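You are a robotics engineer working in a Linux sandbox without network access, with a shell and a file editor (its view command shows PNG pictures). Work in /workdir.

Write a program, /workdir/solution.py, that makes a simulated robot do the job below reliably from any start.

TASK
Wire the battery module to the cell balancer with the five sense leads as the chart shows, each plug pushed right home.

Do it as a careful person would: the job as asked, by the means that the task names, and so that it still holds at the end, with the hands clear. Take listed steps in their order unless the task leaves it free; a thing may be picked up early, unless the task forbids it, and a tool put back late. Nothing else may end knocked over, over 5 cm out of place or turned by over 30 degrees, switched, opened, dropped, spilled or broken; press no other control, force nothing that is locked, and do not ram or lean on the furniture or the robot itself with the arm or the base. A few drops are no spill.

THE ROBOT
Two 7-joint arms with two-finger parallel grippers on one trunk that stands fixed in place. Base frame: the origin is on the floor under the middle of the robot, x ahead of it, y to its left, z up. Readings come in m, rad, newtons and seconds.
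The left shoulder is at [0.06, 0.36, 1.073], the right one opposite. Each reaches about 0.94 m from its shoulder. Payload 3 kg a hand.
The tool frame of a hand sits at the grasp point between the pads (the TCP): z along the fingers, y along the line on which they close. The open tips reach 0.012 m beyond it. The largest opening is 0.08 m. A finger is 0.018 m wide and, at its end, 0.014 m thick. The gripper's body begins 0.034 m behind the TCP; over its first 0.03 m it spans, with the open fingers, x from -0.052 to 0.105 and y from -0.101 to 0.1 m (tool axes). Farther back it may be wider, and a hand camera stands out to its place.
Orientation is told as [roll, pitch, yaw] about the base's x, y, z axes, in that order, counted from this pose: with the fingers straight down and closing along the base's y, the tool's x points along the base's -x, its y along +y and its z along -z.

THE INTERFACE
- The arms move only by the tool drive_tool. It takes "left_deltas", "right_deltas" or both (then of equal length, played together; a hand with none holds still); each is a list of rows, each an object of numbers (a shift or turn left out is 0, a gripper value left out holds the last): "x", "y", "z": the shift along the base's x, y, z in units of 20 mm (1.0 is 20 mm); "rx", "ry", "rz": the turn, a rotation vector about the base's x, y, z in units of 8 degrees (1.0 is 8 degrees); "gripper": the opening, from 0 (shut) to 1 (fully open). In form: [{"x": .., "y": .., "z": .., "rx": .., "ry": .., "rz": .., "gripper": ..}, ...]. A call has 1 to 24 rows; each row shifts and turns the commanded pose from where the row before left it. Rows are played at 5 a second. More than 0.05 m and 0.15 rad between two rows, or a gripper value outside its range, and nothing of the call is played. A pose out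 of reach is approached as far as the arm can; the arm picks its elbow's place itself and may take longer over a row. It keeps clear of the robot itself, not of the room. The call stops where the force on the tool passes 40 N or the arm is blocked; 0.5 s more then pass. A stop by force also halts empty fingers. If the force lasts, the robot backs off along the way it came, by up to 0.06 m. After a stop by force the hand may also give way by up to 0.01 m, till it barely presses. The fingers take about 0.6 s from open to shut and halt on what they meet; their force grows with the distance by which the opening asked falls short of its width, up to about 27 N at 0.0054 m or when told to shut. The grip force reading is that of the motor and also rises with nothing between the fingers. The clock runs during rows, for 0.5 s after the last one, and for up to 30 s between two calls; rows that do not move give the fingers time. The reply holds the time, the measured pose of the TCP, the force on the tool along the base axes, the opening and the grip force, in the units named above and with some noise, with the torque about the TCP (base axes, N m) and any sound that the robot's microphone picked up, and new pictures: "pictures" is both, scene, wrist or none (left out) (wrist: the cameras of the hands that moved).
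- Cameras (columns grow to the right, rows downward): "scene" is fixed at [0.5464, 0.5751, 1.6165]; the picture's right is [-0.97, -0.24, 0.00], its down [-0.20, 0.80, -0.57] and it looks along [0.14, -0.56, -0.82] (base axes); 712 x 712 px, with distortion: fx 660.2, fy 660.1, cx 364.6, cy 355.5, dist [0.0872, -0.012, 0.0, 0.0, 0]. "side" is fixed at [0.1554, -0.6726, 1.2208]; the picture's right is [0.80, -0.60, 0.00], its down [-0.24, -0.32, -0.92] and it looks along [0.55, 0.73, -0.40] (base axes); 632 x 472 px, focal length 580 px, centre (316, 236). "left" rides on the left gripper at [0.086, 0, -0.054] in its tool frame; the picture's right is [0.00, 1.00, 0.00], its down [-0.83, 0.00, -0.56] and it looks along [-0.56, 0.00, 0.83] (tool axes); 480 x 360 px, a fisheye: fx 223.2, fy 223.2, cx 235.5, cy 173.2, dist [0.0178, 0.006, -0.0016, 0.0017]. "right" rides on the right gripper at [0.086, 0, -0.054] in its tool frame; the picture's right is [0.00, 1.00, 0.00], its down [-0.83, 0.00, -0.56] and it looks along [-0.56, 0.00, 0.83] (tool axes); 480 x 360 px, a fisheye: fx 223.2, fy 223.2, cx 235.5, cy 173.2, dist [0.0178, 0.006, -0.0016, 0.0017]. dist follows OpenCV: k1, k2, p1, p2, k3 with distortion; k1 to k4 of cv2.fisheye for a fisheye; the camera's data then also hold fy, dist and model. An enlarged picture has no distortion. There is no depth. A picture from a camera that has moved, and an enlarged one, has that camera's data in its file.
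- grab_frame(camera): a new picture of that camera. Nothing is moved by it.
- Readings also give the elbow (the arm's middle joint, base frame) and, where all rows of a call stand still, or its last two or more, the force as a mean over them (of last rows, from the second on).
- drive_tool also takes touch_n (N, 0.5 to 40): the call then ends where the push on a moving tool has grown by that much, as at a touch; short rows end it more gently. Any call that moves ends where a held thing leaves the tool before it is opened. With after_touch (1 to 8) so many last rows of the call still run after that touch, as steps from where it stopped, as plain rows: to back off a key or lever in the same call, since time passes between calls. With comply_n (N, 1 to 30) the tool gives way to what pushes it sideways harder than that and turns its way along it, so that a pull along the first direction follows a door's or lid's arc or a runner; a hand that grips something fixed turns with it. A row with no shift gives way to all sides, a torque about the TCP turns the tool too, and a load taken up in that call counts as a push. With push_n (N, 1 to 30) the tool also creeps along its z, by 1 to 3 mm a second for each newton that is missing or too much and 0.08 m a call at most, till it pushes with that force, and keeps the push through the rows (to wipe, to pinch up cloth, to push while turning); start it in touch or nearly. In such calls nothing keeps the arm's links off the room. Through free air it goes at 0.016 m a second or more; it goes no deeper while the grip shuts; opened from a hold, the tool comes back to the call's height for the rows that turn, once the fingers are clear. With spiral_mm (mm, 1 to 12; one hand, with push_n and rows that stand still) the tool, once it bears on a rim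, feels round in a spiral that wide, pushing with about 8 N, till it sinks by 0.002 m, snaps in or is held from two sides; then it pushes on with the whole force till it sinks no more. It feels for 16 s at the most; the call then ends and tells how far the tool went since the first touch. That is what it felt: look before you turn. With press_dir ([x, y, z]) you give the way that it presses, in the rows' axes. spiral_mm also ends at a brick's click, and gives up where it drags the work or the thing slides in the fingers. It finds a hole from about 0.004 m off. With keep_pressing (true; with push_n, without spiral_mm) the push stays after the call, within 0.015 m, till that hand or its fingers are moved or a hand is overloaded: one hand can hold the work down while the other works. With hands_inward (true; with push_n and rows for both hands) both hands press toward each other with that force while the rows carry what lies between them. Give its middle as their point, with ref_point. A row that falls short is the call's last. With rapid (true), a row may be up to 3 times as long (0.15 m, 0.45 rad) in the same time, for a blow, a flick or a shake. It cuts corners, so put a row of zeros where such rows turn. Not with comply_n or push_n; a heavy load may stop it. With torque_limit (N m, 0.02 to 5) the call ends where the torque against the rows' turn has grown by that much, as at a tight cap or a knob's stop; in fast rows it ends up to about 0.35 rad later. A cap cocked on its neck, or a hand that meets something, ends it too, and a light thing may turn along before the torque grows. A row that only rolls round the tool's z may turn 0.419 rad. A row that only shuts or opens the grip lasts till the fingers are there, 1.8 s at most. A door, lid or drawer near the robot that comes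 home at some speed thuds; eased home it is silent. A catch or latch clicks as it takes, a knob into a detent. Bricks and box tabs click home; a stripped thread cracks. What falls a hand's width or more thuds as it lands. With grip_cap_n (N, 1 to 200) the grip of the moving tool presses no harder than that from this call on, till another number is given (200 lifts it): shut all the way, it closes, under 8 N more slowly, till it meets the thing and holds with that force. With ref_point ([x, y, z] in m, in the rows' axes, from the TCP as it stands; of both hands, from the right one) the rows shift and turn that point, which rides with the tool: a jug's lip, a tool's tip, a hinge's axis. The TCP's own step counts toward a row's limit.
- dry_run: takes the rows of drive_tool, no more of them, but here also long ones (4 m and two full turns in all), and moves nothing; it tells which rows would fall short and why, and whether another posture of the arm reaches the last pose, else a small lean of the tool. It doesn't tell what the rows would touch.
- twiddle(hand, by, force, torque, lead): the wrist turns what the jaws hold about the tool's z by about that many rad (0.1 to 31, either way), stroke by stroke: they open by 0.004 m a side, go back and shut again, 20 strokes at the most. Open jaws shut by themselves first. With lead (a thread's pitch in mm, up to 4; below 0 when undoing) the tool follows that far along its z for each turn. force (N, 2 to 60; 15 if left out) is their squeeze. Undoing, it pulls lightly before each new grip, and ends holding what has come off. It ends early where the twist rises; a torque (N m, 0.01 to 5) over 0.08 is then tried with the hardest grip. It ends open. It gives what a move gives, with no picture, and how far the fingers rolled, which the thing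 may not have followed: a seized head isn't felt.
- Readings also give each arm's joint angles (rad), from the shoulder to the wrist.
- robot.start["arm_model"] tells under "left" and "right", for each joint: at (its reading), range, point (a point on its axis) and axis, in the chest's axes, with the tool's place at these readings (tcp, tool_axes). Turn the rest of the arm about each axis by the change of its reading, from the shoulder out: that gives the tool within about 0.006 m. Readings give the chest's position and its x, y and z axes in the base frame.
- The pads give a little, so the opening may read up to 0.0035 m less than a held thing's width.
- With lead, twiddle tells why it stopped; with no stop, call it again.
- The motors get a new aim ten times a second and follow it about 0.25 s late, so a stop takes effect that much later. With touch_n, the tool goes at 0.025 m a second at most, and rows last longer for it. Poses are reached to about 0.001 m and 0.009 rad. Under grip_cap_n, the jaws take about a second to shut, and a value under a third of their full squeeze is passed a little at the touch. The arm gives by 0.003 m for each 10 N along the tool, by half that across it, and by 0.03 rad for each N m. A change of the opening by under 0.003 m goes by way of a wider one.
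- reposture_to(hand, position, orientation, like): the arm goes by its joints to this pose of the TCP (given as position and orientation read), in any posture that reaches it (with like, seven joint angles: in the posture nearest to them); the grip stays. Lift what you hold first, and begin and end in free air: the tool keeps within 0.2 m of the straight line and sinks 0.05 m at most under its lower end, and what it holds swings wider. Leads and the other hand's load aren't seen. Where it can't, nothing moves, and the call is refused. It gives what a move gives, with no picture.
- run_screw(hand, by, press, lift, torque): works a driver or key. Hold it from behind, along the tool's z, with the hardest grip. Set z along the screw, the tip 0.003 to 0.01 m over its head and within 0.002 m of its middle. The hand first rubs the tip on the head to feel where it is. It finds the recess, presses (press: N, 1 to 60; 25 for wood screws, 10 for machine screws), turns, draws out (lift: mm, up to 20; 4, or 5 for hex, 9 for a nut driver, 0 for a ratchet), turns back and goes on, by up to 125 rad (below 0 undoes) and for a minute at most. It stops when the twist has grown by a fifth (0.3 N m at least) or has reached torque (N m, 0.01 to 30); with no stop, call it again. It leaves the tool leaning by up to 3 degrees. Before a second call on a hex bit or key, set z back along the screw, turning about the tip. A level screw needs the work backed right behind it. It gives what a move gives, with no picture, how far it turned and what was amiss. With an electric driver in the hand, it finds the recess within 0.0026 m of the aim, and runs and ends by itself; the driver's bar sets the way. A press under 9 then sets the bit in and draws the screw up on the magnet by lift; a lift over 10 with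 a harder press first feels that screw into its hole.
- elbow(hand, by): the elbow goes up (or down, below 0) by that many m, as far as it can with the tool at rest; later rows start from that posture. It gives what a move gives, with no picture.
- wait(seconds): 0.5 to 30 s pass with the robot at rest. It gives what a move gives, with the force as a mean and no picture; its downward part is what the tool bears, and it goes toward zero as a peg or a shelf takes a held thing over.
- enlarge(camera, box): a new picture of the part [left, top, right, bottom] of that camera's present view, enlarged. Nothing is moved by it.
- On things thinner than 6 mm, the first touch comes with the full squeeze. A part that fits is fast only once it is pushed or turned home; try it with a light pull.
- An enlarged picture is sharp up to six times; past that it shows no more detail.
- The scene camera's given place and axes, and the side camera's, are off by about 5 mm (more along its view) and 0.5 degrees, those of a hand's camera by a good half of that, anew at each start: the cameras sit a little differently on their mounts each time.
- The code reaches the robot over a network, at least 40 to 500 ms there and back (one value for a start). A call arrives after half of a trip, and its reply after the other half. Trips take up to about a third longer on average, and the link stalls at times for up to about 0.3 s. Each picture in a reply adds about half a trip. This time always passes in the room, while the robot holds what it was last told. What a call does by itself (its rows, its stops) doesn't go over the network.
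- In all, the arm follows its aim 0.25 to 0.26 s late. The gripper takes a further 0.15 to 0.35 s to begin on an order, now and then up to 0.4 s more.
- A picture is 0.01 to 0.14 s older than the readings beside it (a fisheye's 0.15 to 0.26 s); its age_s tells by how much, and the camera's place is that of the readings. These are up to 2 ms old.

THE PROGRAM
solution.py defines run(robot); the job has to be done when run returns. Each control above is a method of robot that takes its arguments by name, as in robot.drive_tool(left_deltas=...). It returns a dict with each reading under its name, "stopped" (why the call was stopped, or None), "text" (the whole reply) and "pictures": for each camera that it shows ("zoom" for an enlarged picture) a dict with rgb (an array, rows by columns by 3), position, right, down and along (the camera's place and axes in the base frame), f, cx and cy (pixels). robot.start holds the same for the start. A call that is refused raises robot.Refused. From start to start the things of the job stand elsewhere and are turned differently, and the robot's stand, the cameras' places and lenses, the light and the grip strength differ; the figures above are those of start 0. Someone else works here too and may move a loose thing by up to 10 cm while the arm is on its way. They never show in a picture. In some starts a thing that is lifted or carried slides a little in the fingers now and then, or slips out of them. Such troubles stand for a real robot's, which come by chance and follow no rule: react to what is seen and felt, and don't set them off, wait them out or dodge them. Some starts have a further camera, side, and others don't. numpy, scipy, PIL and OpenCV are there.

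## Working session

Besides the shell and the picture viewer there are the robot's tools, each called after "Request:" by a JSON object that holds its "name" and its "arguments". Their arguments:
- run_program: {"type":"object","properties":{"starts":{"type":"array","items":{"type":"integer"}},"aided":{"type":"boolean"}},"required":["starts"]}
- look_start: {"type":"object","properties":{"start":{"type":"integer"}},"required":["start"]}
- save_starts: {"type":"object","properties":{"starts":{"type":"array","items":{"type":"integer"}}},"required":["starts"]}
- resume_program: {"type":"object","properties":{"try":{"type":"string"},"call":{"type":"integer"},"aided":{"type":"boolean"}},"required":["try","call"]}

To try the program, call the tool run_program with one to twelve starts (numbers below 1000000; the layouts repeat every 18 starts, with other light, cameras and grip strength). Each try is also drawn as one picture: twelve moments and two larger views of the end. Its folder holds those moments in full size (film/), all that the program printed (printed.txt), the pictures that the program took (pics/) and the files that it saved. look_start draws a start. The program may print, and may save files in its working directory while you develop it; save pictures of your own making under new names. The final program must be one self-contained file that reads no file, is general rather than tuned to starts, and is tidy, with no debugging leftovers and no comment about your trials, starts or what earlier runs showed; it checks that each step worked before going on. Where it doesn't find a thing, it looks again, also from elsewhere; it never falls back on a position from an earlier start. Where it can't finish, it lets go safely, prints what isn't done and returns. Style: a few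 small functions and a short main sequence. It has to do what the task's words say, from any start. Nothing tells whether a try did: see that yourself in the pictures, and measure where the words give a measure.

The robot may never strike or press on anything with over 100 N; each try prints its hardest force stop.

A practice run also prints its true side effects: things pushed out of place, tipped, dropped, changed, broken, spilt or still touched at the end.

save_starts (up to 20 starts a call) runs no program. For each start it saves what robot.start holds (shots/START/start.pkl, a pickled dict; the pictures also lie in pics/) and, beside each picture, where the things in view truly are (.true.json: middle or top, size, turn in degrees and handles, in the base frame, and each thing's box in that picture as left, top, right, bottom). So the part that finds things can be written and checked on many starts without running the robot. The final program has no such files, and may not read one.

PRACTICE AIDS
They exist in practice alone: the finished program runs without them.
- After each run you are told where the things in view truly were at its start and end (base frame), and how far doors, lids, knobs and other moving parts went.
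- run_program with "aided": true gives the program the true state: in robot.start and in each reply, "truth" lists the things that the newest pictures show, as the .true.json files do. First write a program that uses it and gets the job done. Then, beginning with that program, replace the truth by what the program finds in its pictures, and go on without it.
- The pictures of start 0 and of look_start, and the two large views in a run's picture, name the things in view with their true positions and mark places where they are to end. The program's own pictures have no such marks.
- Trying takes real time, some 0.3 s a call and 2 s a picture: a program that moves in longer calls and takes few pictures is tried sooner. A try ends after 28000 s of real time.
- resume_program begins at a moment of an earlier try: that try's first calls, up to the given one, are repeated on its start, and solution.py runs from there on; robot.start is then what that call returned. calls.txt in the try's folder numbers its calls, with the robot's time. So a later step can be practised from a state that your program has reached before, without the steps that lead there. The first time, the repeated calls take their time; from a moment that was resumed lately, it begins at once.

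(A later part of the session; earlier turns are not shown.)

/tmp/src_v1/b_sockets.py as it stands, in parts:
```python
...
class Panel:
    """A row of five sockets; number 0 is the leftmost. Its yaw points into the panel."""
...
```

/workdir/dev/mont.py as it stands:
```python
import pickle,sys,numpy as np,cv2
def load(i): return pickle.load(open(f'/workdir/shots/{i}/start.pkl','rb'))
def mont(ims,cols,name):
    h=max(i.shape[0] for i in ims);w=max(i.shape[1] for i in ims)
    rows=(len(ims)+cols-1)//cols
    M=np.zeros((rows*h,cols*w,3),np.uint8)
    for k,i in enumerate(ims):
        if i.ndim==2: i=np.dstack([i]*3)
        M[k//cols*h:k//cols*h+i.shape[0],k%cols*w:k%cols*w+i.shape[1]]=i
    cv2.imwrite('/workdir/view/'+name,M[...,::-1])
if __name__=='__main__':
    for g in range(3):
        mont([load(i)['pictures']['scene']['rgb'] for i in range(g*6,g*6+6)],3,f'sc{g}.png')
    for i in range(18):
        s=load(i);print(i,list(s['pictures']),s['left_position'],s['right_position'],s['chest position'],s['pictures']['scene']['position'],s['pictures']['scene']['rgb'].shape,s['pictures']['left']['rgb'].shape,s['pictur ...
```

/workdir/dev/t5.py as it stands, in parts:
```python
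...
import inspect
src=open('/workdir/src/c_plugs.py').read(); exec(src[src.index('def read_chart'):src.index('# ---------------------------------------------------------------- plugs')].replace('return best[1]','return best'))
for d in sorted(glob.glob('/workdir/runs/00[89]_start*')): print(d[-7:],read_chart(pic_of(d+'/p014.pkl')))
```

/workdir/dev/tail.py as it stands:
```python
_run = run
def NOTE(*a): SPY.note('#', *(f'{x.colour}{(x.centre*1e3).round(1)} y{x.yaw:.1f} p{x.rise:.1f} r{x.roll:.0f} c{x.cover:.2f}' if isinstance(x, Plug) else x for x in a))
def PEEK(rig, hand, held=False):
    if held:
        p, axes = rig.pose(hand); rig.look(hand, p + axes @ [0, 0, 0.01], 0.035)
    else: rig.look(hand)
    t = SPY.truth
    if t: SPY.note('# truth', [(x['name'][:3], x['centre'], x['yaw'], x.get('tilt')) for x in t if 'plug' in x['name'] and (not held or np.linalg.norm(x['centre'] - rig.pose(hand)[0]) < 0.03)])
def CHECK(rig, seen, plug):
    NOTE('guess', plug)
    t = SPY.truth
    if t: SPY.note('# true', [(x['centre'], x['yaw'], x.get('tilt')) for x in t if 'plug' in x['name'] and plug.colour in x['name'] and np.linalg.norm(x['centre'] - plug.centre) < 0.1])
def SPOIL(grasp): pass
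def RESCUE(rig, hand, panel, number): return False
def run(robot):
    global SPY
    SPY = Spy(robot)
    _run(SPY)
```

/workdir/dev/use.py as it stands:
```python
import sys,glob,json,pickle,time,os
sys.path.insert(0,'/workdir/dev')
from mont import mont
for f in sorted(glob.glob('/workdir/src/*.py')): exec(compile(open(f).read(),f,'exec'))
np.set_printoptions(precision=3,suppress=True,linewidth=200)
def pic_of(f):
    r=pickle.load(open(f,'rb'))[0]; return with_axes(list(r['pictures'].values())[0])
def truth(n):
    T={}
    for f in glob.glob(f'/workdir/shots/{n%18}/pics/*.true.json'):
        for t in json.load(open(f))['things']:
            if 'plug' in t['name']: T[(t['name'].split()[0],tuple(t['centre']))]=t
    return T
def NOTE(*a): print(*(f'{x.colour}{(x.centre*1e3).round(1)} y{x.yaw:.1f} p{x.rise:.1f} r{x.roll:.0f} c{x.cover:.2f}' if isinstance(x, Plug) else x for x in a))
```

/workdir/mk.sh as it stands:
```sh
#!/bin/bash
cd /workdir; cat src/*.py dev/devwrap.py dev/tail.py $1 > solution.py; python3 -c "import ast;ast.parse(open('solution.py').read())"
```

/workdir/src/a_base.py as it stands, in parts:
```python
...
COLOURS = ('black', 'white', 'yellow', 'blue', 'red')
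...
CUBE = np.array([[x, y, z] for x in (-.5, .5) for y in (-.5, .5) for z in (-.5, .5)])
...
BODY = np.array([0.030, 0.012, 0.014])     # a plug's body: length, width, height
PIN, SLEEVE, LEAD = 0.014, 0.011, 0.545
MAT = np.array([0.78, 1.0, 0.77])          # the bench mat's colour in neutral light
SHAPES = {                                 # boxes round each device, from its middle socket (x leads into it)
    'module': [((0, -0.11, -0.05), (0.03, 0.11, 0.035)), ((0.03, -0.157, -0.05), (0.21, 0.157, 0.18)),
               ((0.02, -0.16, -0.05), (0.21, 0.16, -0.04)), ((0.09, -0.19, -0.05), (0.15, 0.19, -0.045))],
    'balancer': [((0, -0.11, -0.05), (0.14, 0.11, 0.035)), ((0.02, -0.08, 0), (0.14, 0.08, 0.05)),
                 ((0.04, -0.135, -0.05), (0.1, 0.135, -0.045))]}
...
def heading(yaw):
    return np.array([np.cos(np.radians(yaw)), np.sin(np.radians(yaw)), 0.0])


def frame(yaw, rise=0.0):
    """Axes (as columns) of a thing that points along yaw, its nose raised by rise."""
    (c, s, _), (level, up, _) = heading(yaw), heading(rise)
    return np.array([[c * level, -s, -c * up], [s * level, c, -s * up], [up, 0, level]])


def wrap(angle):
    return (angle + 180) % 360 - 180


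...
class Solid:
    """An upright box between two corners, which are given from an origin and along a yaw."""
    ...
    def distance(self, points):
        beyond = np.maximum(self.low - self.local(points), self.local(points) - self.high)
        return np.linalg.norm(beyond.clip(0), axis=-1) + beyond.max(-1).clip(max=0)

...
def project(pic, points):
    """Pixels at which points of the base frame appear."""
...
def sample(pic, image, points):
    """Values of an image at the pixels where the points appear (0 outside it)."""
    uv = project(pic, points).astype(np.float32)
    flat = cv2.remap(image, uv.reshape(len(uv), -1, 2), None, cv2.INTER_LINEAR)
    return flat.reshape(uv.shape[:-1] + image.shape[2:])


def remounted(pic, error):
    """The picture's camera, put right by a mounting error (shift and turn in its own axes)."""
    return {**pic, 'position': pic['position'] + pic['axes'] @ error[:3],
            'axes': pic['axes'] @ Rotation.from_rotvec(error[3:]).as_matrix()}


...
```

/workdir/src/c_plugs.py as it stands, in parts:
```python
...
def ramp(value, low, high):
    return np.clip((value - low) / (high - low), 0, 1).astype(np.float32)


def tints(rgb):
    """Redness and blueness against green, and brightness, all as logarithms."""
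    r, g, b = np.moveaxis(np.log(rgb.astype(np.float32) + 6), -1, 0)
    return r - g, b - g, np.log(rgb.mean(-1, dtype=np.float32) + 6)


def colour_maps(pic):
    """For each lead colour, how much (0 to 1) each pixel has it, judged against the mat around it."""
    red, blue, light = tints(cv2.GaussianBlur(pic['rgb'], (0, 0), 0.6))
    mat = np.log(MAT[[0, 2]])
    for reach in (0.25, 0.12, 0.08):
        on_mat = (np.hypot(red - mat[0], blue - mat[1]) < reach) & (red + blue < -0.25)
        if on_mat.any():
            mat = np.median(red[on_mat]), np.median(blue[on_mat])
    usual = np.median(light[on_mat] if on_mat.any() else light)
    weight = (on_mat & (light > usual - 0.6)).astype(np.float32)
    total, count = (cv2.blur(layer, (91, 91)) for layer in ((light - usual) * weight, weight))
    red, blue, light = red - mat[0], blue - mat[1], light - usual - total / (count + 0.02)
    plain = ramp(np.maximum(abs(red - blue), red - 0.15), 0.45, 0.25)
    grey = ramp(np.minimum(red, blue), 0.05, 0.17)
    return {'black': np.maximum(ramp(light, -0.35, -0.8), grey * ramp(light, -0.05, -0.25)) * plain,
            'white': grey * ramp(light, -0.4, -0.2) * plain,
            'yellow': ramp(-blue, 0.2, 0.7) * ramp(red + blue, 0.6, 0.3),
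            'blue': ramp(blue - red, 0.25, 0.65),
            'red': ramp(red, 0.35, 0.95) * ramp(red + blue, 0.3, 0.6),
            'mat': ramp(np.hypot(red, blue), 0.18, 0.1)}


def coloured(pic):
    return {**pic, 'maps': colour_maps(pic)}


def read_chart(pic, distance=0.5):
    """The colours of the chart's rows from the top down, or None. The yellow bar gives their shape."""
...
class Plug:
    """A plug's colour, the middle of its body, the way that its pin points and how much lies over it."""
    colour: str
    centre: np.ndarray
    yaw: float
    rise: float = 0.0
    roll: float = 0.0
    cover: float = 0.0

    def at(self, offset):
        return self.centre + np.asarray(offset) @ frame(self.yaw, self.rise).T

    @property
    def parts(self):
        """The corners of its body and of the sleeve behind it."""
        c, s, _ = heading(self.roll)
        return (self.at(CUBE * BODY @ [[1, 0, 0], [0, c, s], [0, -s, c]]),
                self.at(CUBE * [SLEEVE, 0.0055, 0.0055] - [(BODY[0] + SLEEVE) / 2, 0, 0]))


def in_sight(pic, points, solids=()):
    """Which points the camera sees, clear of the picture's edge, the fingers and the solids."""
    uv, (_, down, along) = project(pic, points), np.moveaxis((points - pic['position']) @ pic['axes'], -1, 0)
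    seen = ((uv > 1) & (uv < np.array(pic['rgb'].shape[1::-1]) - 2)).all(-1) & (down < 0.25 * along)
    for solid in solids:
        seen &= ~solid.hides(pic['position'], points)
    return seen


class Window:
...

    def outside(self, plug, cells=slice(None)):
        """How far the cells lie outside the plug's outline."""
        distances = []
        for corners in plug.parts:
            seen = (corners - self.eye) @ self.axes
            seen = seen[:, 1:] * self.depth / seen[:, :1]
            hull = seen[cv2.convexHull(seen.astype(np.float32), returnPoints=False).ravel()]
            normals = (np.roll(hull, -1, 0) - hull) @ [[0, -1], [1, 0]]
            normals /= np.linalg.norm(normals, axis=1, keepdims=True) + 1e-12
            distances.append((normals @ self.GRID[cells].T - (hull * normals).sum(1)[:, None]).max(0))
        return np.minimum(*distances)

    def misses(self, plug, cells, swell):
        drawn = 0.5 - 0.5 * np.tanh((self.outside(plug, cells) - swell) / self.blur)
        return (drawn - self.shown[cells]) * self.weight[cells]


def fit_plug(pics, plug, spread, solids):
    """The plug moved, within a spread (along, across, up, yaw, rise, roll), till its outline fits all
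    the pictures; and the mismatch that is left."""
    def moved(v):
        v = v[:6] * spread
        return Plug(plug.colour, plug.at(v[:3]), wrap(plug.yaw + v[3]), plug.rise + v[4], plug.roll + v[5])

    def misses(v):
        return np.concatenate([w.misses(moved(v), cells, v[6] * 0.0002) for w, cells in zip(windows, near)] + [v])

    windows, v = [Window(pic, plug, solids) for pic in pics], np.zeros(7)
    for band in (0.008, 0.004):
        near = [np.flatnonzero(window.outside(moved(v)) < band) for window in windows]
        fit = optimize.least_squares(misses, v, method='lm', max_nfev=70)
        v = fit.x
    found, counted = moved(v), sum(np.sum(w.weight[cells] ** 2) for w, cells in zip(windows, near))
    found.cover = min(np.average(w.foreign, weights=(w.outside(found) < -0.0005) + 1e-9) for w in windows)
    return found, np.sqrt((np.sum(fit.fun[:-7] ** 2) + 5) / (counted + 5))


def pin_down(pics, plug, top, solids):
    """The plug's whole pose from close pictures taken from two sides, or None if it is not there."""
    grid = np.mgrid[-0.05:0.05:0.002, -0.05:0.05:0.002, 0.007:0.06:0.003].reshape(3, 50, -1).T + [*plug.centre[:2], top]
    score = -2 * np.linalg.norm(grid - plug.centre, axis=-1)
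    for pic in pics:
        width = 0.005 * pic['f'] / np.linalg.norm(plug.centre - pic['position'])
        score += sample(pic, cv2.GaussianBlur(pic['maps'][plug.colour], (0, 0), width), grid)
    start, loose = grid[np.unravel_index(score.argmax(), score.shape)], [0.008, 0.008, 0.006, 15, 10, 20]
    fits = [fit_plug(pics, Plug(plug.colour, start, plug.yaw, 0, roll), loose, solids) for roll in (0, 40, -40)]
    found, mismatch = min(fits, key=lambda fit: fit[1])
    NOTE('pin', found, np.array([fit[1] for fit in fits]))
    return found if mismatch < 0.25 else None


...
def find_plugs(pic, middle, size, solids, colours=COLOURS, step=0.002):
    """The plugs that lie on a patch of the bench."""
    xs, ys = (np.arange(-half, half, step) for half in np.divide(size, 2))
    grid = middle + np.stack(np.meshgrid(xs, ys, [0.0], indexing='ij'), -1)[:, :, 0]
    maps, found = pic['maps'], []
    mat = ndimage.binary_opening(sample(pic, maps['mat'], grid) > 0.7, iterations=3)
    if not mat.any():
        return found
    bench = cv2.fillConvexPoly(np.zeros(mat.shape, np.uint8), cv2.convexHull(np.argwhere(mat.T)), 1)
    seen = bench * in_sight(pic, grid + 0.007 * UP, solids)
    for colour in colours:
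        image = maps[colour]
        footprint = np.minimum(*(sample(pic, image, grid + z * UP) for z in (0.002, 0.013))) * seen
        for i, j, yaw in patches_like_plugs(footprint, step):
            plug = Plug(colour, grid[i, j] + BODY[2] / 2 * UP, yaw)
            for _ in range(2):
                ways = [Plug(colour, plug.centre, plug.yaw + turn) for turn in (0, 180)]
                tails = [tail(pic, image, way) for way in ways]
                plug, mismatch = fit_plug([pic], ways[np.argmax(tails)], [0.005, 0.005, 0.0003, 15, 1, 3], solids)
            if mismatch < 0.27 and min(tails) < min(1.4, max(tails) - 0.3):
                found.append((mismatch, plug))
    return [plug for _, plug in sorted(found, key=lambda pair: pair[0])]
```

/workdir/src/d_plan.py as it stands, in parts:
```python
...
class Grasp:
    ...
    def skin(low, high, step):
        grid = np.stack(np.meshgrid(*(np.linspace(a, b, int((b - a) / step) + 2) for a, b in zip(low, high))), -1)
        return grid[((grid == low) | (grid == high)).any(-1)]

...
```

```bash
cd /workdir/dev && cat > t13.py <<'E'
from use import *
d='/workdir/runs/010_start52'
import re
L=open(d+'/log.txt').read().split('\n')
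E={'left':np.array([-1.4763,1.3918,-3.2109,-1.459,0.3676,-3.8871])/1e3,'right':np.array([-1.9455,-0.7519,-2.0461,-9.6419,-7.7564,7.0088])/1e3}
A=[];B=[]
for l,m in zip(L,L[1:]):
    if m.startswith('# close'):
        n=int(l.split()[0]); h=l.split()[2]
        if n not in (41,59,97,139,171,234,288,323): continue
        g=re.search(r"colour='(\w+)', centre=array\((\[.*?\])\), yaw=np.float64\((.*?)\)",m)
        plug=Plug(g[1],np.array(eval(g[2])),float(g[3]))
        pic=coloured(remounted(pic_of(f'{d}/p{n:03d}.pkl'),E[h]))
        f,mm=fit_plug([pic],plug,[.005,.005,.0003,15,1,3],[]); NOTE(n,f,mm)
        im=pic['rgb'].copy(); mp=np.dstack([(pic['maps'][g[1]]*255).astype(np.uint8)]*3)
        for c in f.parts:
            hull=cv2.convexHull((project(pic,c)*8).astype(np.int32))
            cv2.polylines(mp,[hull],True,(255,0,0),1,cv2.LINE_AA,3)
        A.append(cv2.resize(im[140:340,160:320],(240,300))); B.append(cv2.resize(mp[140:340,160:320],(240,300)))
mont(A+B,8,'a.png')
E
python3 t13.py
```

```text
41 yellow[691.8 361.8 746. ] y92.2 p0.3 r-1 c0.01 0.20006998066706735
59 black[ 653.3 -285.9  745.3] y-89.3 p0.4 r1 c0.00 0.1864019716672443
97 white[ 562.3 -176.   745.3] y-93.0 p0.3 r0 c0.00 0.21692857587924674
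139 blue[ 609.9 -184.2  745.3] y-95.2 p0.3 r-0 c0.00 0.18057283193200108
171 white[ 622.7 -223.   745.1] y-61.3 p0.1 r2 c0.00 0.23123350485036945
234 white[583.7 262.4 746. ] y90.2 p-0.3 r-1 c0.00 0.2247409588921218
288 black[636.7 215.5 746. ] y94.6 p-0.2 r9 c0.16 0.3609185128288434
323 white[616.4 348.7 746.1] y81.5 p-0.2 r-1 c0.02 0.28433259275453193
```

View /workdir/view/a.png

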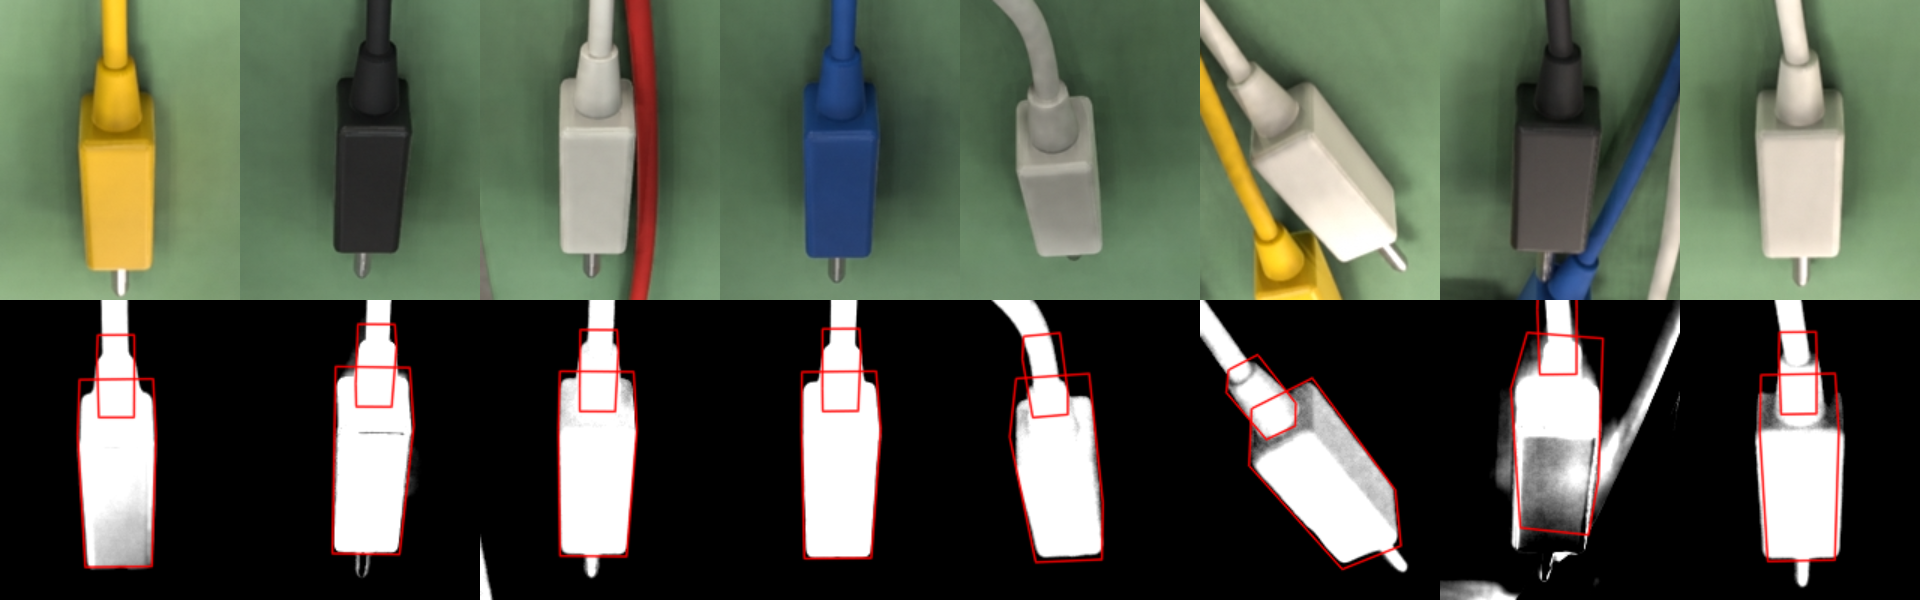

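```bash
cd /workdir/dev && cat > t14.py <<'E'
from use import *
import re
# colour statistics of faces in close looks
for d in ('/workdir/runs/010_start52','/workdir/runs/010_start45'):
  L=open(d+'/log.txt').read().split('\n')
  E={}
  for l in L:
    g=re.match(r'# (left|right) \w+ Panel.*\)\) \[(.*?)\]',l)
    if g: E[g[1]]=np.array(g[2].split(),float)/1e3
  for l,m in zip(L,L[1:]):
    if m.startswith('# close'):
        n=int(l.split()[0]); h=l.split()[2]
        if n>325 or n in (195,202,257,264,295,302,309,316): continue
        g=list(re.finditer(r"colour='(\w+)', centre=array\((\[.*?\])\), yaw=np.float64\((.*?)\)",m))[-1]
        plug=Plug(g[1],np.array(eval(g[2])),float(g[3]))
        pic=coloured(remounted(pic_of(f'{d}/p{n:03d}.pkl'),E[h]))
        T=np.dstack(tints(cv2.GaussianBlur(pic['rgb'],(0,0),1)))
        mat=np.median(T[pic['maps']['mat']>0.9],0)
        top=np.median(sample(pic,T,plug.at([[x,y,.007] for x in (0,.004,.008) for y in (-.003,0,.003)])),0)-mat
        rear=np.median(sample(pic,T,plug.at([[-.015,y,z] for z in (-.002,0,.002) for y in (-.0048,.0048)])),0)-mat
        sh=np.median(sample(pic,T,plug.at([[-.017,y,-.007] for y in (-.008,-.006,.006,.008)])),0)-mat
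        f=lambda v:' '.join(f'{x:5.2f}' for x in v)
        print(f'{g[1]:6} {n:3} mat',f(mat),'| top',f(top),'| rear',f(rear),'| shadow',f(sh))
E
python3 t14.py | sort
```

```text
black   39 mat -0.23 -0.28  4.62 | top  0.25  0.25 -0.89 | rear  0.09  0.14 -1.47 | shadow  0.00 -0.00 -0.44
black   59 mat -0.24 -0.26  4.79 | top  0.25  0.24 -0.92 | rear  0.08  0.12 -1.46 | shadow  0.01  0.01 -0.28
black  213 mat -0.21 -0.31  4.37 | top  0.25  0.25 -0.55 | rear  0.09  0.11 -1.71 | shadow  0.03  0.02 -0.43
black  288 mat -0.19 -0.27  4.93 | top  0.26  0.22 -0.39 | rear  0.02  0.04 -1.52 | shadow -0.01 -0.01 -0.48
blue    98 mat -0.23 -0.28  4.62 | top -0.18  0.77 -0.39 | rear -0.47  0.80 -0.73 | shadow -0.00  0.04 -0.27
blue   139 mat -0.25 -0.26  4.64 | top -0.21  0.79 -0.30 | rear -0.46  0.79 -0.62 | shadow  0.00  0.03 -0.28
blue   156 mat -0.21 -0.31  4.52 | top -0.02  0.68 -0.17 | rear -0.43  0.66 -1.35 | shadow -0.00 -0.01 -0.74
blue   227 mat -0.19 -0.26  5.05 | top  0.01  0.63 -0.21 | rear -0.13  0.55 -0.62 | shadow -0.12  0.37 -0.65
red     20 mat -0.24 -0.26  4.69 | top  1.36  0.20 -0.20 | rear  0.87 -0.02 -0.42 | shadow -0.00 -0.00 -0.07
red    118 mat -0.22 -0.28  4.65 | top  1.38  0.19 -0.38 | rear  1.53 -0.01 -0.75 | shadow  0.07  0.01 -0.30
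red    120 mat -0.24 -0.26  4.75 | top  1.38  0.18 -0.40 | rear  1.51 -0.00 -0.86 | shadow -0.01 -0.01 -0.27
red    209 mat -0.20 -0.27  4.91 | top  1.28  0.20 -0.13 | rear  1.43 -0.04 -0.99 | shadow -0.02 -0.04 -0.43
white   57 mat -0.23 -0.28  4.56 | top  0.26  0.21  0.45 | rear  0.24  0.16  0.23 | shadow  0.01 -0.00 -0.36
white   97 mat -0.24 -0.26  4.84 | top  0.25  0.20  0.39 | rear  0.26  0.15  0.24 | shadow  0.72  0.05 -0.40
white  158 mat -0.24 -0.27  4.77 | top  0.25  0.22  0.61 | rear  0.20  0.12  0.25 | shadow -0.00  0.00 -0.10
white  171 mat -0.24 -0.27  4.66 | top  0.25  0.20  0.31 | rear  0.22  0.15  0.18 | shadow -0.03 -0.02 -0.26
white  234 mat -0.20 -0.27  4.95 | top  0.20  0.21  0.59 | rear  0.20  0.11  0.00 | shadow  0.04  0.01 -0.27
white  323 mat -0.19 -0.27  5.02 | top  0.25  0.20  0.38 | rear  0.15  0.09 -0.24 | shadow -0.02 -0.02 -0.43
yellow  20 mat -0.21 -0.32  4.62 | top  0.45 -1.06  0.25 | rear  0.30 -0.52 -0.32 | shadow  0.01  0.01 -0.09
yellow  41 mat -0.19 -0.27  5.06 | top  0.42 -0.62  0.09 | rear  0.37 -1.35 -0.62 | shadow -0.02 -0.04 -0.27
yellow  78 mat -0.23 -0.28  4.46 | top  0.46 -1.29  0.25 | rear  0.36 -0.63 -0.35 | shadow  0.01  0.11 -0.78
yellow  78 mat -0.24 -0.25  4.77 | top  0.42 -1.00  0.29 | rear  0.46 -1.47 -0.27 | shadow -0.13  0.38 -0.49
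yellow 136 mat -0.23 -0.28  4.33 | top  0.46 -1.07  0.41 | rear  0.46 -1.83 -0.08 | shadow -0.01 -0.03 -0.32
yellow 175 mat -0.22 -0.32  4.62 | top  0.46 -1.19  0.01 | rear  0.44 -1.53 -0.73 | shadow -0.02 -0.05 -0.66
```

```bash
cd /workdir && python3 - <<'E'
p='src/c_plugs.py'; s=open(p).read()
a=s.index("    plain = ramp(np.maximum(abs(red - blue)"); b=s.index("            'yellow': ramp(-blue")
s=s[:a]+'''    plain = ramp(np.maximum(abs(red - blue), red - 0.15), 0.45, 0.25)
    grey = ramp(np.minimum(red, blue + 0.03), 0.05, 0.14)
    return {'black': np.maximum(ramp(light, -0.4, -0.85), grey * ramp(light, 0.2, 0)) * plain,
            'white': grey * ramp(light, -0.45, -0.25) * plain,
'''+s[b:]
a=s.index("    @property\n    def parts"); b=s.index("def in_sight")
s=s[:a]+'''    @property
    def parts(self):
        """The cores of its body and of the sleeve behind it, without their rounded skin."""
        c, s, _ = heading(self.roll)
        return self.at(CUBE * (BODY - 2 * ROUND) @ [[1, 0, 0], [0, c, s], [0, -s, c]]), self.at(SLEEVE)


'''+s[b:]
s=s.replace('''    def outside(self, plug, cells=slice(None)):
        """How far the cells lie outside the plug's outline."""''','''    def outside(self, plug, cells=slice(None)):
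        """How far the cells lie outside the outlines of the plug's body and of its sleeve."""''')
s=s.replace("return np.minimum(*distances)","return np.array(distances) - ROUND")
s=s.replace("np.tanh((self.outside(plug, cells) - swell)","np.tanh((self.outside(plug, cells).min(0) - swell)")
s=s.replace("window.outside(moved(v)) < band","window.outside(moved(v))[0] < band").replace("(w.outside(found) < -0.0005)","(w.outside(found).min(0) < -0.0005)")
open(p,'w').write(s)
p='src/a_base.py'; s=open(p).read()
s=s.replace("PIN, SLEEVE, LEAD = 0.014, 0.011, 0.545\n","PIN, ROUND, LEAD = 0.014, 0.0015, 0.545\nSLEEVE = np.array([[x, r * np.cos(a), r * np.sin(a)] for x, r in ((-0.015, 0.0023), (-0.0245, 0.0012))\n                   for a in np.arange(6) * np.pi / 3])\n")
open(p,'w').write(s)
E
cd dev; cat > t15.py <<'E'
from use import *
import use,re
d='/workdir/runs/010_start52'
L=open(d+'/log.txt').read().split('\n')
E={'left':np.array([-1.4763,1.3918,-3.2109,-1.459,0.3676,-3.8871])/1e3,'right':np.array([-1.9455,-0.7519,-2.0461,-9.6419,-7.7564,7.0088])/1e3}
C=[]
for l,m in zip(L,L[1:]):
    if m.startswith('# close'):
        n=int(l.split()[0]); h=l.split()[2]
        if n not in (20,41,59,97,139,158,234,288,323): continue
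        g=re.search(r"colour='(\w+)', centre=array\((\[.*?\])\), yaw=np.float64\((.*?)\)",m)
        C.append((Plug(g[1],np.array(eval(g[2])),float(g[3])),coloured(remounted(pic_of(f'{d}/p{n:03d}.pkl'),E[h]))))
def ev(body,rnd,x,r0,r1):
    use.BODY=np.array(body)/1e3; use.ROUND=rnd/1e3
    use.SLEEVE=np.array([[x, r * np.cos(a), r * np.sin(a)] for x, r in ((-body[0]/2, r0-rnd), (-x+rnd, r1-rnd)) for a in np.arange(6) * np.pi / 3])/1e3
    m=np.array([fit_plug([pic],plug,[.005,.005,.0003,15,1,3],[])[1] for plug,pic in C]); print(body,rnd,x,r0,r1,m,m.mean().round(4))
for body in ([30,12,14],[29,12,14],[28,12,14],[27,12,14]):
  for rnd in (1,1.5): ev(body,rnd,body[0]/2+11,3.8,2.7)
ev([28,12,14],1,24,3.8,2.7);ev([28,12,14],1,26,3.8,2.7);ev([28,12,14],1,25,3.4,2.7);ev([28,12,14],1,25,4.2,2.9)
print(list(truth(0).values())[0])
E
python3 t15.py
```

```text
[30, 12, 14] 1 26.0 3.8 2.7 [0.117 0.139 0.142 0.168 0.114 0.167 0.161 0.227 0.236] 0.1634
[30, 12, 14] 1.5 26.0 3.8 2.7 [0.115 0.139 0.144 0.171 0.114 0.168 0.159 0.214 0.231] 0.1617
[29, 12, 14] 1 25.5 3.8 2.7 [0.113 0.136 0.144 0.17  0.11  0.171 0.16  0.212 0.225] 0.1601
[29, 12, 14] 1.5 25.5 3.8 2.7 [0.115 0.136 0.148 0.169 0.112 0.17  0.159 0.212 0.223] 0.1604
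[28, 12, 14] 1 25.0 3.8 2.7 [0.12  0.134 0.152 0.172 0.113 0.174 0.163 0.209 0.216] 0.1614
[28, 12, 14] 1.5 25.0 3.8 2.7 [0.124 0.137 0.153 0.179 0.118 0.175 0.162 0.211 0.213] 0.1635
[27, 12, 14] 1 24.5 3.8 2.7 [0.134 0.139 0.159 0.183 0.122 0.185 0.169 0.21  0.206] 0.1675
[27, 12, 14] 1.5 24.5 3.8 2.7 [0.138 0.144 0.167 0.192 0.131 0.189 0.17  0.213 0.2  ] 0.1716
[28, 12, 14] 1 24 3.8 2.7 [0.121 0.137 0.153 0.174 0.116 0.174 0.163 0.208 0.215] 0.1623
[28, 12, 14] 1 26 3.8 2.7 [0.12  0.133 0.151 0.171 0.111 0.175 0.161 0.209 0.217] 0.1608
[28, 12, 14] 1 25 3.4 2.7 [0.127 0.138 0.154 0.174 0.116 0.177 0.166 0.209 0.216] 0.164
[28, 12, 14] 1 25 4.2 2.9 [0.116 0.128 0.148 0.168 0.108 0.171 0.158 0.212 0.218] 0.1587
{'name': 'black plug', 'centre': [0.657, 0.384, 0.747], 'size': [0.012, 0.014, 0.054], 'yaw': -178.0, 'tilt': 90, 'foot_top_z': [0.74, 0.754], 'box': [296, 160, 321, 168]}
```

```bash
cd /workdir && sed -i 's/((-0.015, 0.0023), (-0.0245, 0.0012))/((-0.015, 0.0026), (-0.024, 0.0013))/' src/a_base.py && sed -i 's/return found if mismatch < 0.25 else None/return found if mismatch < 0.3 else None/' src/c_plugs.py && python3 - <<'E'
p='/workdir/src/c_plugs.py'; s=open(p).read()
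s=s.replace('''    return [plug for _, plug in sorted(found, key=lambda pair: pair[0])]''','''    plugs = []
    for _, plug in sorted(found, key=lambda pair: pair[0]):
        plug.m = _
        if all(np.linalg.norm(other.centre - plug.centre) > 0.011 for other in plugs):
            plugs.append(plug)
    return plugs''')
open(p,'w').write(s)
E
cd dev && cat > t4.py <<'E'
from use import *
tot=0
for d in sorted(glob.glob('/workdir/runs/00[89]_start*')):
    s=int(d.split('start')[1]); cal=pickle.load(open(d+'/cal.pkl','rb'))
    P={'module':Panel(**cal[0]),'balancer':Panel(**cal[1])}
    solids=[Solid(P[k].centre,P[k].yaw,*b) for k in P for b in SHAPES[k]]
    T=truth(s); seen=set(); out=[]; t0=time.time()
    for h,n in (('left',16),('right',17)):
        pic=coloured(remounted(pic_of(d+f'/p{n:03d}.pkl'),cal[2][h])); pan=P['module' if h=='left' else 'balancer']
        F=find_plugs(pic,np.array([pan.centre[0]-0.06,pic['position'][1],pan.centre[2]-0.05]),(0.44,0.7),solids)
        for p in F:
            c=[(np.linalg.norm(np.array(k[1])[:2]-p.centre[:2]),k,t) for k,t in T.items() if k[0]==p.colour]
            dd,k,t=min(c,key=lambda a:a[0])
            if dd>0.02: out.append(f'FALSE {p.colour} {p.centre} {p.m:.2f}'); continue
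            seen.add(k)
            L=k[1][1]==max(q[1][1][1] for q in c); yaw=wrap(t['yaw']-90) if L else wrap(t['yaw']+90)
            e=(p.centre-(np.array(k[1])-0.002*heading(yaw)))@frame(yaw)*1e3
            if abs(e[:2]).max()>4 or abs(wrap(p.yaw-yaw))>6 or p.m>0.2 or p.cover>0.02: out.append(f'{p.colour[:3]}{"RL"[L]} {e[0]:.0f},{e[1]:.0f},{wrap(p.yaw-yaw):.0f}° {p.m:.2f} c{p.cover:.2f}')
    print(s,read_chart(pic_of(d+'/p014.pkl'))==list(COLOURS),round(time.time()-t0,1),len(seen),[k for k in T if k not in seen],' | '.join(out))
E
python3 t4.py
```

```text
27 True 3.2 10 [] 
28 True 3.0 10 [] FALSE black [0.771 0.217 0.746] 0.17
29 True 3.4 10 [] blaL -1,5,-0° 0.15 c0.00
30 True 3.3 10 [] 
31 True 3.6 10 [] yelR 0,4,5° 0.16 c0.00 | FALSE black [ 0.768 -0.065  0.747] 0.21
32 True 3.9 10 [] 
33 True 4.8 10 [] FALSE black [0.77  0.374 0.747] 0.27
34 True 3.6 10 [] 
35 True 2.6 10 [] bluL -2,0,-1° 0.18 c0.21
36 False 3.1 10 [] blaR 2,5,4° 0.20 c0.02
37 True 4.1 10 [] blaL -4,0,-0° 0.13 c0.00
38 True 2.7 10 [] 
39 True 4.0 10 [] 
```

```bash
cd /workdir && python3 - <<'E'
p='/workdir/src/c_plugs.py'; s=open(p).read()
s=s.replace('''            if mismatch < 0.27 and min(tails) < min(1.4, max(tails) - 0.3):''','''            if (mismatch < 0.27 and min(tails) < min(1.4, max(tails) - 0.3)
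                    and all(solid.distance(plug.centre) > 0.007 for solid in solids)):''')
open(p,'w').write(s)
E
cd dev; python3 t4.py; cd ..; ./mk.sh dev/x1.py
```

```text
27 True 3.0 10 [] 
28 True 3.7 10 [] 
29 True 4.2 10 [] blaL -1,5,-0° 0.15 c0.00
30 True 3.2 10 [] 
31 True 4.0 10 [] yelR 0,4,5° 0.16 c0.00
32 True 4.2 10 [] 
33 True 4.4 10 [] 
34 True 4.2 10 [] 
35 True 2.6 10 [] bluL -2,0,-1° 0.18 c0.21
36 False 2.9 10 [] blaR 2,5,4° 0.20 c0.02
37 True 3.5 10 [] blaL -4,0,-0° 0.13 c0.00
38 True 2.4 10 [] 
39 True 3.3 10 [] 
```

Request:
{"name": "run_program", "arguments": {"starts": [52,48], "aided": true}}

```text
start 52: the program ran to its end; ended at 1179 s after 527 calls; force stops 0; side effects: none; picture: runs/011_start52/film.png
truly, at the start (base frame, m): black sense lead middle [0.651, -0.017, 0.742]; black plug middle [0.648, 0.255, 0.747], turned -179.0 degrees; black plug middle [0.653, -0.289, 0.747], turned -180.0 degrees; white sense lead middle [0.575, 0.094, 0.742]; white plug middle [0.588, 0.365, 0.747], turned 177.0 degrees; white plug middle [0.562, -0.178, 0.747], turned 177.0 degrees; yellow sense lead middle [0.702, 0.094, 0.742]; yellow plug middle [0.692, 0.365, 0.747], turned -177.0 degrees; yellow plug middle [0.715, -0.177, 0.747], turned -178.0 degrees; blue sense lead middle [0.625, 0.081, 0.742]; blue plug middle [0.641, 0.352, 0.747], turned 177.0 degrees; blue plug middle [0.609, -0.191, 0.747], turned 177.0 degrees; red sense lead middle [0.681, 0.012, 0.743]; red plug middle [0.709, 0.276, 0.747], turned -179.0 degrees; red plug middle [0.692, -0.254, 0.747], turned 176.0 degrees
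truly, at the end (base frame, m): black sense lead middle [0.654, 0.058, 0.75]; black plug middle [0.735, 0.275, 0.747], turned 126.0 degrees; black plug middle [0.76, -0.045, 0.79], turned -90.0 degrees; white sense lead middle [0.603, 0.079, 0.75]; white plug middle [0.76, 0.215, 0.79], turned 90.0 degrees; white plug middle [0.561, -0.175, 0.747], turned 177.0 degrees; yellow sense lead middle [0.639, 0.028, 0.76]; yellow plug middle [0.76, 0.175, 0.79], turned 90.0 degrees; yellow plug middle [0.76, -0.125, 0.79], turned -90.0 degrees; blue sense lead middle [0.653, -0.005, 0.759]; blue plug middle [0.76, 0.135, 0.79], turned -125.0 degrees; blue plug middle [0.76, -0.165, 0.79], turned 85.0 degrees; red sense lead middle [0.647, -0.057, 0.761]; red plug middle [0.76, 0.095, 0.79], turned 60.0 degrees; red plug middle [0.76, -0.205, 0.79], turned -6.0 degrees; wiring chart middle [1.024, -0.194, 0.902], turned -89.0 degrees
8 {('module', 3): 2, ('balancer', 1): 4, ('balancer', 2): 3, ('module', 1): 1, ('module', 0): 1}

start 48: the program ran to its end; ended at 988 s after 446 calls; force stops 1, the hardest at 40 N; side effects: none; picture: runs/011_start48/film.png
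truly, at the start (base frame, m): black sense lead middle [0.642, 0.247, 0.742]; black plug middle [0.645, 0.518, 0.747], turned 179.0 degrees; black plug middle [0.638, -0.025, 0.747], turned 179.0 degrees; white sense lead middle [0.578, 0.148, 0.742]; white plug middle [0.583, 0.419, 0.747], turned 179.0 degrees; white plug middle [0.57, -0.123, 0.747], turned 180.0 degrees; yellow sense lead middle [0.714, 0.227, 0.742]; yellow plug middle [0.686, 0.498, 0.747], turned -174.0 degrees; yellow plug middle [0.741, -0.044, 0.747], turned -174.0 degrees; blue sense lead middle [0.58, 0.05, 0.743]; blue plug middle [0.563, 0.318, 0.747], turned 172.0 degrees; blue plug middle [0.582, -0.216, 0.747], turned 164.0 degrees; red sense lead middle [0.685, 0.127, 0.743]; red plug middle [0.607, 0.386, 0.747], turned -151.0 degrees; red plug middle [0.736, -0.14, 0.747], turned -170.0 degrees
truly, at the end (base frame, m): black sense lead middle [0.596, 0.264, 0.745]; black plug middle [0.634, 0.307, 0.748], turned 16.0 degrees; black plug middle [0.743, 0.086, 0.747], turned -118.0 degrees; white sense lead middle [0.573, 0.149, 0.742]; white plug middle [0.582, 0.42, 0.747], turned 171.0 degrees; white plug middle [0.57, -0.121, 0.747], turned -179.0 degrees; yellow sense lead middle [0.629, 0.217, 0.755]; yellow plug middle [0.609, 0.341, 0.75], turned -25.0 degrees; yellow plug middle [0.644, -0.005, 0.747], turned -140.0 degrees; blue sense lead middle [0.581, 0.174, 0.749]; blue plug middle [0.76, 0.285, 0.79], turned 90.0 degrees; blue plug middle [0.654, 0.064, 0.747], turned -116.0 degrees; red sense lead middle [0.691, 0.138, 0.757]; red plug middle [0.76, 0.245, 0.79], turned 89.0 degrees; red plug middle [0.64, -0.103, 0.746], turned -44.0 degrees
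3 {('balancer', 0): 4, ('balancer', 1): 2, ('balancer', 2): 1, ('module', 4): 1, ('module', 2): 3, ('module', 1): 2, ('module', 0): 1, ('balancer', 3): 1}
```

```bash
cd /workdir; cat > dev/lg.sh <<'E'
#!/bin/bash
# lg.sh run : the notes of a run, shortened
grep '^#' /workdir/runs/$1/log.txt | sed 's/^# //; s/np.float64//g; s/array//g; s/  */ /g' | grep -v '^guess\|Panel' | cut -c1-${2:-200}
E
chmod +x dev/lg.sh; dev/lg.sh 011_start52 170 | head -150
```

```text
ends m0(125,-2,92)0 b0(121,-241,-89)0 m1(185,148,88)0 b1(211,-90,-93)0 m2(81,187,93)0 b2(59,-50,-88)X m3(132,214,87)0 b3(164,-23,-93)0 m4(64,178,92)c b4(81,-47,-95)-28
STEP ('module', 4) shift left (28, -32, 0.004) (False,)
pin red[708.3 272.8 746.5] y91.3 p1.1 r1 c0.00 [0.0961 0.0962 0.0961]
true [([0.709, 0.276, 0.747], -179.0, 90)]
ends m0(125,-2,93)0 b0(121,-242,-89)0 m1(185,148,88)0 b1(211,-90,-93)0 m2(81,188,91)0 b2(59,-50,-87)X m3(132,214,87)0 b3(164,-23,-93)0 m4(164,100,91)0 b4(81,-55,-80)c
STEP ('balancer', 4) shift right (0, -32, 0.004) (False,)
pin red[ 691.5 -260. 746.4] y-81.3 p0.8 r-1 c0.00 [0.1027 0.2303 0.1022]
true [([0.692, -0.262, 0.747], -171.0, 90)]
ends m0(125,-3,92)0 b0(121,-241,-88)0 m1(185,148,88)0 b1(211,-90,-93)0 m2(81,188,91)0 b2(58,-50,-87)X m3(132,214,87)0 b3(164,-23,-94)0 m4(167,105,98)0 b4(121,-16,-82)0
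STEP ('module', 2) shift left (0, 18.0, -0.005) (True,)
pin yellow[692. 365.3 744.7] y91.6 p-1.7 r-1 c0.00 [0.1045 0.1046 0.2484]
true [([0.692, 0.366, 0.747], -178.0, 90)]
haul [([ 0.5517, -0.0274, 1.2048, 70. , 0. ]), ([ 0.5517, 0.0626, 1.2048, 70. , 0. ])] [ 0.67 -0.123 0.7462]
truth [('bla', [0.648, 0.255, 0.747], -179.0, 90), ('bla', [0.653, -0.289, 0.747], -179.0, 90), ('whi', [0.588, 0.365, 0.747], 177.0, 90), ('whi', [0.562, -0.178, 0.747],
ends m0(125,-2,92)0 b0(121,-241,-88)0 m1(185,148,84)0 b1(211,-90,-93)0 m2(161,127,71)0 b2(112,-12,-44)0 m3(132,214,86)0 b3(164,-23,-94)0 m4(177,109,64)0 b4(134,-28,-110)0
STEP ('balancer', 0) plug_in right (0, 18.0, -0.005) ()
pin black[ 653.2 -288. 745. ] y-88.6 p0.7 r1 c0.00 [0.1462 0.2755 0.1464]
true [([0.653, -0.289, 0.747], -179.0, 90)]
spoil 10
truth [('bla', [0.727, -0.046, 0.79], -91.0, 80)]
depth [-2.2519 1.5332 5.9707 0.3388 -0.982 ] False
gap 0.002258611371278728 [0.0, -0.09, 0.01]
truth [('bla', [0.754, -0.045, 0.795], -90.0, 79)]
regrip
truth [('bla', [0.753, -0.045, 0.789], -90.0, 93)]
truth [('bla', [0.753, -0.045, 0.789], -90.0, 93)]
depth2 [ 4.4481 1.4332 0.6707 -0.4983 -2.0717] True
truth [('bla', [0.76, -0.045, 0.79], -91.0, 90)]
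ends m0(125,-12,91)0 m1(185,148,84)0 b1(210,-90,-93)0 m2(162,128,67)0 b2(101,7,-26)0 m3(132,215,87)0 b3(163,-23,-94)0 m4(177,110,61)0 b4(137,-37,-107)0
STEP ('module', 4) plug_in left (0, 18.0, -0.005) ()
pin red[595.9 206.1 745.3] y61.8 p-0.2 r-90 c0.00 [0.1239 0.1236 0.0979]
true [([0.597, 0.207, 0.746], 30.0, 90)]
spoil -10
truth [('red', [0.735, 0.096, 0.793], 0.0, 100)]
depth [-6.1816 -0.8814 -1.7877 -0.4965 -3.7906] False
gap 0.006188999662588478 [0.01, 0.1, 0.0]
truth [('red', [0.755, 0.095, 0.787], -4.0, 96)]
soft
truth [('red', [0.755, 0.095, 0.789], -4.0, 93)]
truth [('red', [0.755, 0.095, 0.789], -10.0, 92)]
depth2 [ 3.1184 -1.1814 -0.1877 0.0148 -1.7265] True
truth [('red', [0.76, 0.095, 0.79], 63.0, 90)]
ends m0(125,-12,92)0 m1(185,149,85)0 b1(211,-90,-92)0 m2(162,128,66)0 b2(101,7,-25)0 m3(132,214,87)0 b3(163,-23,-93)0 b4(131,-52,-88)0
STEP ('module', 3) plug_in left (0, 18.0, -0.005) ()
pin blue[640.8 351.9 744.7] y87.2 p-0.5 r-1 c0.00 [0.1018 0.1018 0.2497]
true [([0.641, 0.352, 0.747], 177.0, 90)]
spoil -16
truth [('blu', [0.732, 0.132, 0.794], 91.0, 107)]
depth [-13.635 -5.0799 5.0123 0.4775 -0.181 ] False
gap 0.013678490416980252 [0.02, -0.05, 0.08]
truth [('blu', [0.747, 0.131, 0.799], 91.0, 106)]
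TROUBLE the plug did not go home
ends m0(125,-12,92)0 m1(185,148,84)0 b1(211,-90,-93)0 m2(163,128,66)0 b2(101,7,-26)0 m3(153,59,50)0 b3(174,-24,-86)0 b4(130,-56,-79)0
STEP ('balancer', 1) plug_in right (0, 18.0, -0.005) ()
pin white[ 519.9 -188.6 759.1] y-101.0 p31.3 r51 c0.00 [0.2116 0.1802 0.1843]
true [([0.562, -0.178, 0.747], 177.0, 90)]
spoil 10
TROUBLE the plug is not in the fingers as it should be
ends m0(125,-12,92)0 m1(185,148,84)0 b1(211,-90,-93)0 m2(162,128,66)0 b2(102,7,-26)0 m3(153,59,49)0 b3(174,-25,-85)0 b4(130,-56,-79)0
STEP ('balancer', 2) plug_in right (0, 18.0, -0.005) ()
pin yellow[ 670.7 -119.2 747.7] y-24.4 p-2.7 r-19 c0.00 [0.1007 0.1418 0.102 ]
true [([0.673, -0.119, 0.749], -113.0, 87)]
spoil -10
truth [('yel', [0.735, -0.125, 0.791], -90.0, 99)]
depth [-6.7998 2.1324 -5.0293 -0.9496 -1.613 ] False
gap 0.0068091016201028065 [-0.03, 0.06, 0.0]
truth [('yel', [0.754, -0.125, 0.787], -91.0, 98)]
regrip
truth [('yel', [0.754, -0.125, 0.789], -91.0, 92)]
truth [('yel', [0.754, -0.125, 0.789], -91.0, 92)]
depth2 [-2.3998 1.3324 0.6707 -0.5335 -1.3837] False
truth [('yel', [0.758, -0.125, 0.79], -90.0, 91)]
truth [('yel', [0.758, -0.125, 0.79], -90.0, 91)]
TROUBLE the plug did not go home
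ends m0(123,-56,104)X m1(185,148,84)0 b1(211,-90,-93)0 m2(166,127,59)0 b2(121,-42,-55)0 m3(150,59,50)0 b3(174,-24,-86)0 b4(130,-56,-79)0
STEP ('module', 3) plug_in left (0, 18.0, -0.005) ()
pin blue[621. 196.8 749.1] y45.4 p-4.7 r50 c0.00 [0.2378 0.1358 0.1683]
true [([0.622, 0.197, 0.75], 128.0, 84)]
spoil -16
TROUBLE the plug is not in the fingers as it should be
ends m0(123,-56,104)X m1(185,148,84)0 b1(211,-90,-93)0 m2(165,127,59)0 b2(121,-42,-56)0 m3(150,60,48)0 b3(174,-25,-85)0 b4(130,-56,-79)0
STEP ('balancer', 1) plug_in right (0, 18.0, -0.005) ()
pin white[ 520.2 -186.3 759.1] y-98.4 p30.0 r49 c0.00 [0.1934 0.1823 0.1851]
true [([0.562, -0.178, 0.747], 177.0, 90)]
spoil 10
TROUBLE the plug is not in the fingers as it should be
ends m0(123,-55,104)X m1(185,148,85)0 b1(211,-90,-93)0 m2(165,127,59)0 b2(121,-41,-56)0 m3(150,60,47)0 b3(174,-24,-85)0 b4(130,-56,-79)0
STEP ('module', 2) plug_in left (0, 18.0, -0.005) ()
pin yellow[607.5 304.6 746. ] y57.9 p-2.5 r0 c0.00 [0.1004 0.1004 0.2533]
true [([0.608, 0.306, 0.748], 147.0, 86)]
spoil -10
truth [('yel', [0.733, 0.175, 0.792], 91.0, 100)]
depth [-5.9884 -1.6784 -6.4877 0.5907 -1.613 ] False
gap 0.006002692091286481 [0.01, 0.06, 0.0]
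truth [('yel', [0.754, 0.174, 0.787], 91.0, 98)]
soft
truth [('yel', [0.754, 0.175, 0.791], 90.0, 87)]
truth [('yel', [0.755, 0.175, 0.791], 90.0, 88)]
depth2 [ 2.7116 -1.3784 -0.3877 0.0679 -0.0634] True
truth [('yel', [0.76, 0.175, 0.791], 90.0, 88)]
ends m0(123,-61,-88)X/0.16 m1(185,147,89)0 b1(211,-91,-93)0 b2(122,-42,-51)0 m3(141,57,60)X b3(174,-24,-85)0 b4(130,-56,-79)0
STEP ('balancer', 3) shift right (0, 18.0, -0.005) (True,)
pin blue[ 599.5 -191.7 744.5] y-84.9 p0.7 r89 c0.00 [0.1305 0.1024 0.1307]
true [([0.6, -0.192, 0.746], -119.0, 90)]
haul [([ 0.481 , 0.0323, 1.2049, -70. , 0. ]), ([ 0.481 , -0.0327, 1.2049, -70. , 0. ])] [0.6 0.1523 0.7462]
truth [('bla', [0.65, 0.201, 0.747], -170.0, 90), ('bla', [0.76, -0.045, 0.79], -90.0, 90), ('whi', [0.587, 0.365, 0.747], 179.0, 90), ('whi', [0.562, -0.179, 0.747], 177
ends m0(122,-56,100)c m1(186,147,89)0 b1(210,-91,-92)0 b2(125,-27,-59)0 m3(204,3,41)0 b3(168,-184,-76)0 b4(128,-56,-73)0
STEP ('module', 0) shift left (0, 0, 0.004) (False,)
pin black[650.1 200. 744.7] y100.6 p0.3 r3 c0.05 [0.15 0.1499 0.2835]
true [([0.65, 0.201, 0.747], -170.0, 90)]
ends m0(155,-56,82)0 m1(186,147,89)0 b1(210,-91,-91)0 b2(125,-28,-56)0 b3(168,-184,-76)0 b4(128,-56,-73)0
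STEP ('module', 1) plug_in left (0, 18.0, -0.005) ()
pin white[586.8 364.2 745.6] y89.0 p-0.5 r-0 c0.00 [0.1453 0.1493 0.2527]
true [([0.587, 0.365, 0.747], 179.0, 90)]
spoil -16
truth [('whi', [0.733, 0.214, 0.794], 90.0, 106)]
depth [-13.6418 -4.9769 5.1123 -0.0427 -0.1236] False
gap 0.01368437660050448 [0.01, -0.09, 0.09]
truth [('whi', [0.747, 0.211, 0.799], 90.0, 106)]
TROUBLE the plug did not go home
ends m0(155,-57,82)0 m1(146,73,30)0 b1(211,-88,-91)0 b2(125,-28,-56)0 b3(169,-182,-74)0 b4(128,-56,-69)0
STEP ('module', 0) plug_in left (0, 18.0, -0.005) ()
pin black[617.3 199.6 745. ] y81.8 p3.8 r-2 c0.00 [0.1513 0.1513 0.2585]
true [([0.618, 0.201, 0.747], 171.0, 90)]
spoil 10
truth [('bla', [0.728, 0.255, 0.788], 91.0, 76)]
depth [-8.6952 -4.8754 2.8123 0.0414 -0.181 ] False
gap 0.008737072272395483 [0.01, 0.07, 0.02]
truth [('bla', [0.747, 0.251, 0.791], 91.0, 76)]
regrip
truth []
truth []
depth2 [ 8.4048 -1.2754 2.3123 0.1544 0.0043] False
truth []
truth []
TROUBLE the plug is not in the fingers as it should be
ends m1(146,73,30)0 b1(211,-88,-91)0 b2(125,-28,-56)0 b3(169,-182,-74)0 b4(128,-56,-69)0
STEP ('module', 1) plug_in left (0, 18.0, -0.005) ()
pin white[626.2 289.4 746.2] y29.8 p-0.4 r-1 c0.00 [0.1387 0.1404 0.2574]
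true [([0.628, 0.29, 0.747], 120.0, 90)]
spoil -10
truth [('whi', [0.732, 0.216, 0.791], 90.0, 101)]
depth [-6.0418 -1.0769 -5.8877 -0.3384 -3.3322] False
gap 0.006050867411404614 [0.01, 0.1, -0.04]
truth [('whi', [0.754, 0.215, 0.787], 90.0, 97)]
soft
truth [('whi', [0.754, 0.215, 0.791], 90.0, 88)]
truth [('whi', [0.755, 0.215, 0.791], 90.0, 89)]
depth2 [ 2.2582 -0.8769 0.1123 -0.1843 -0.1805] True
truth [('whi', [0.76, 0.215, 0.791], 90.0, 88)]
```

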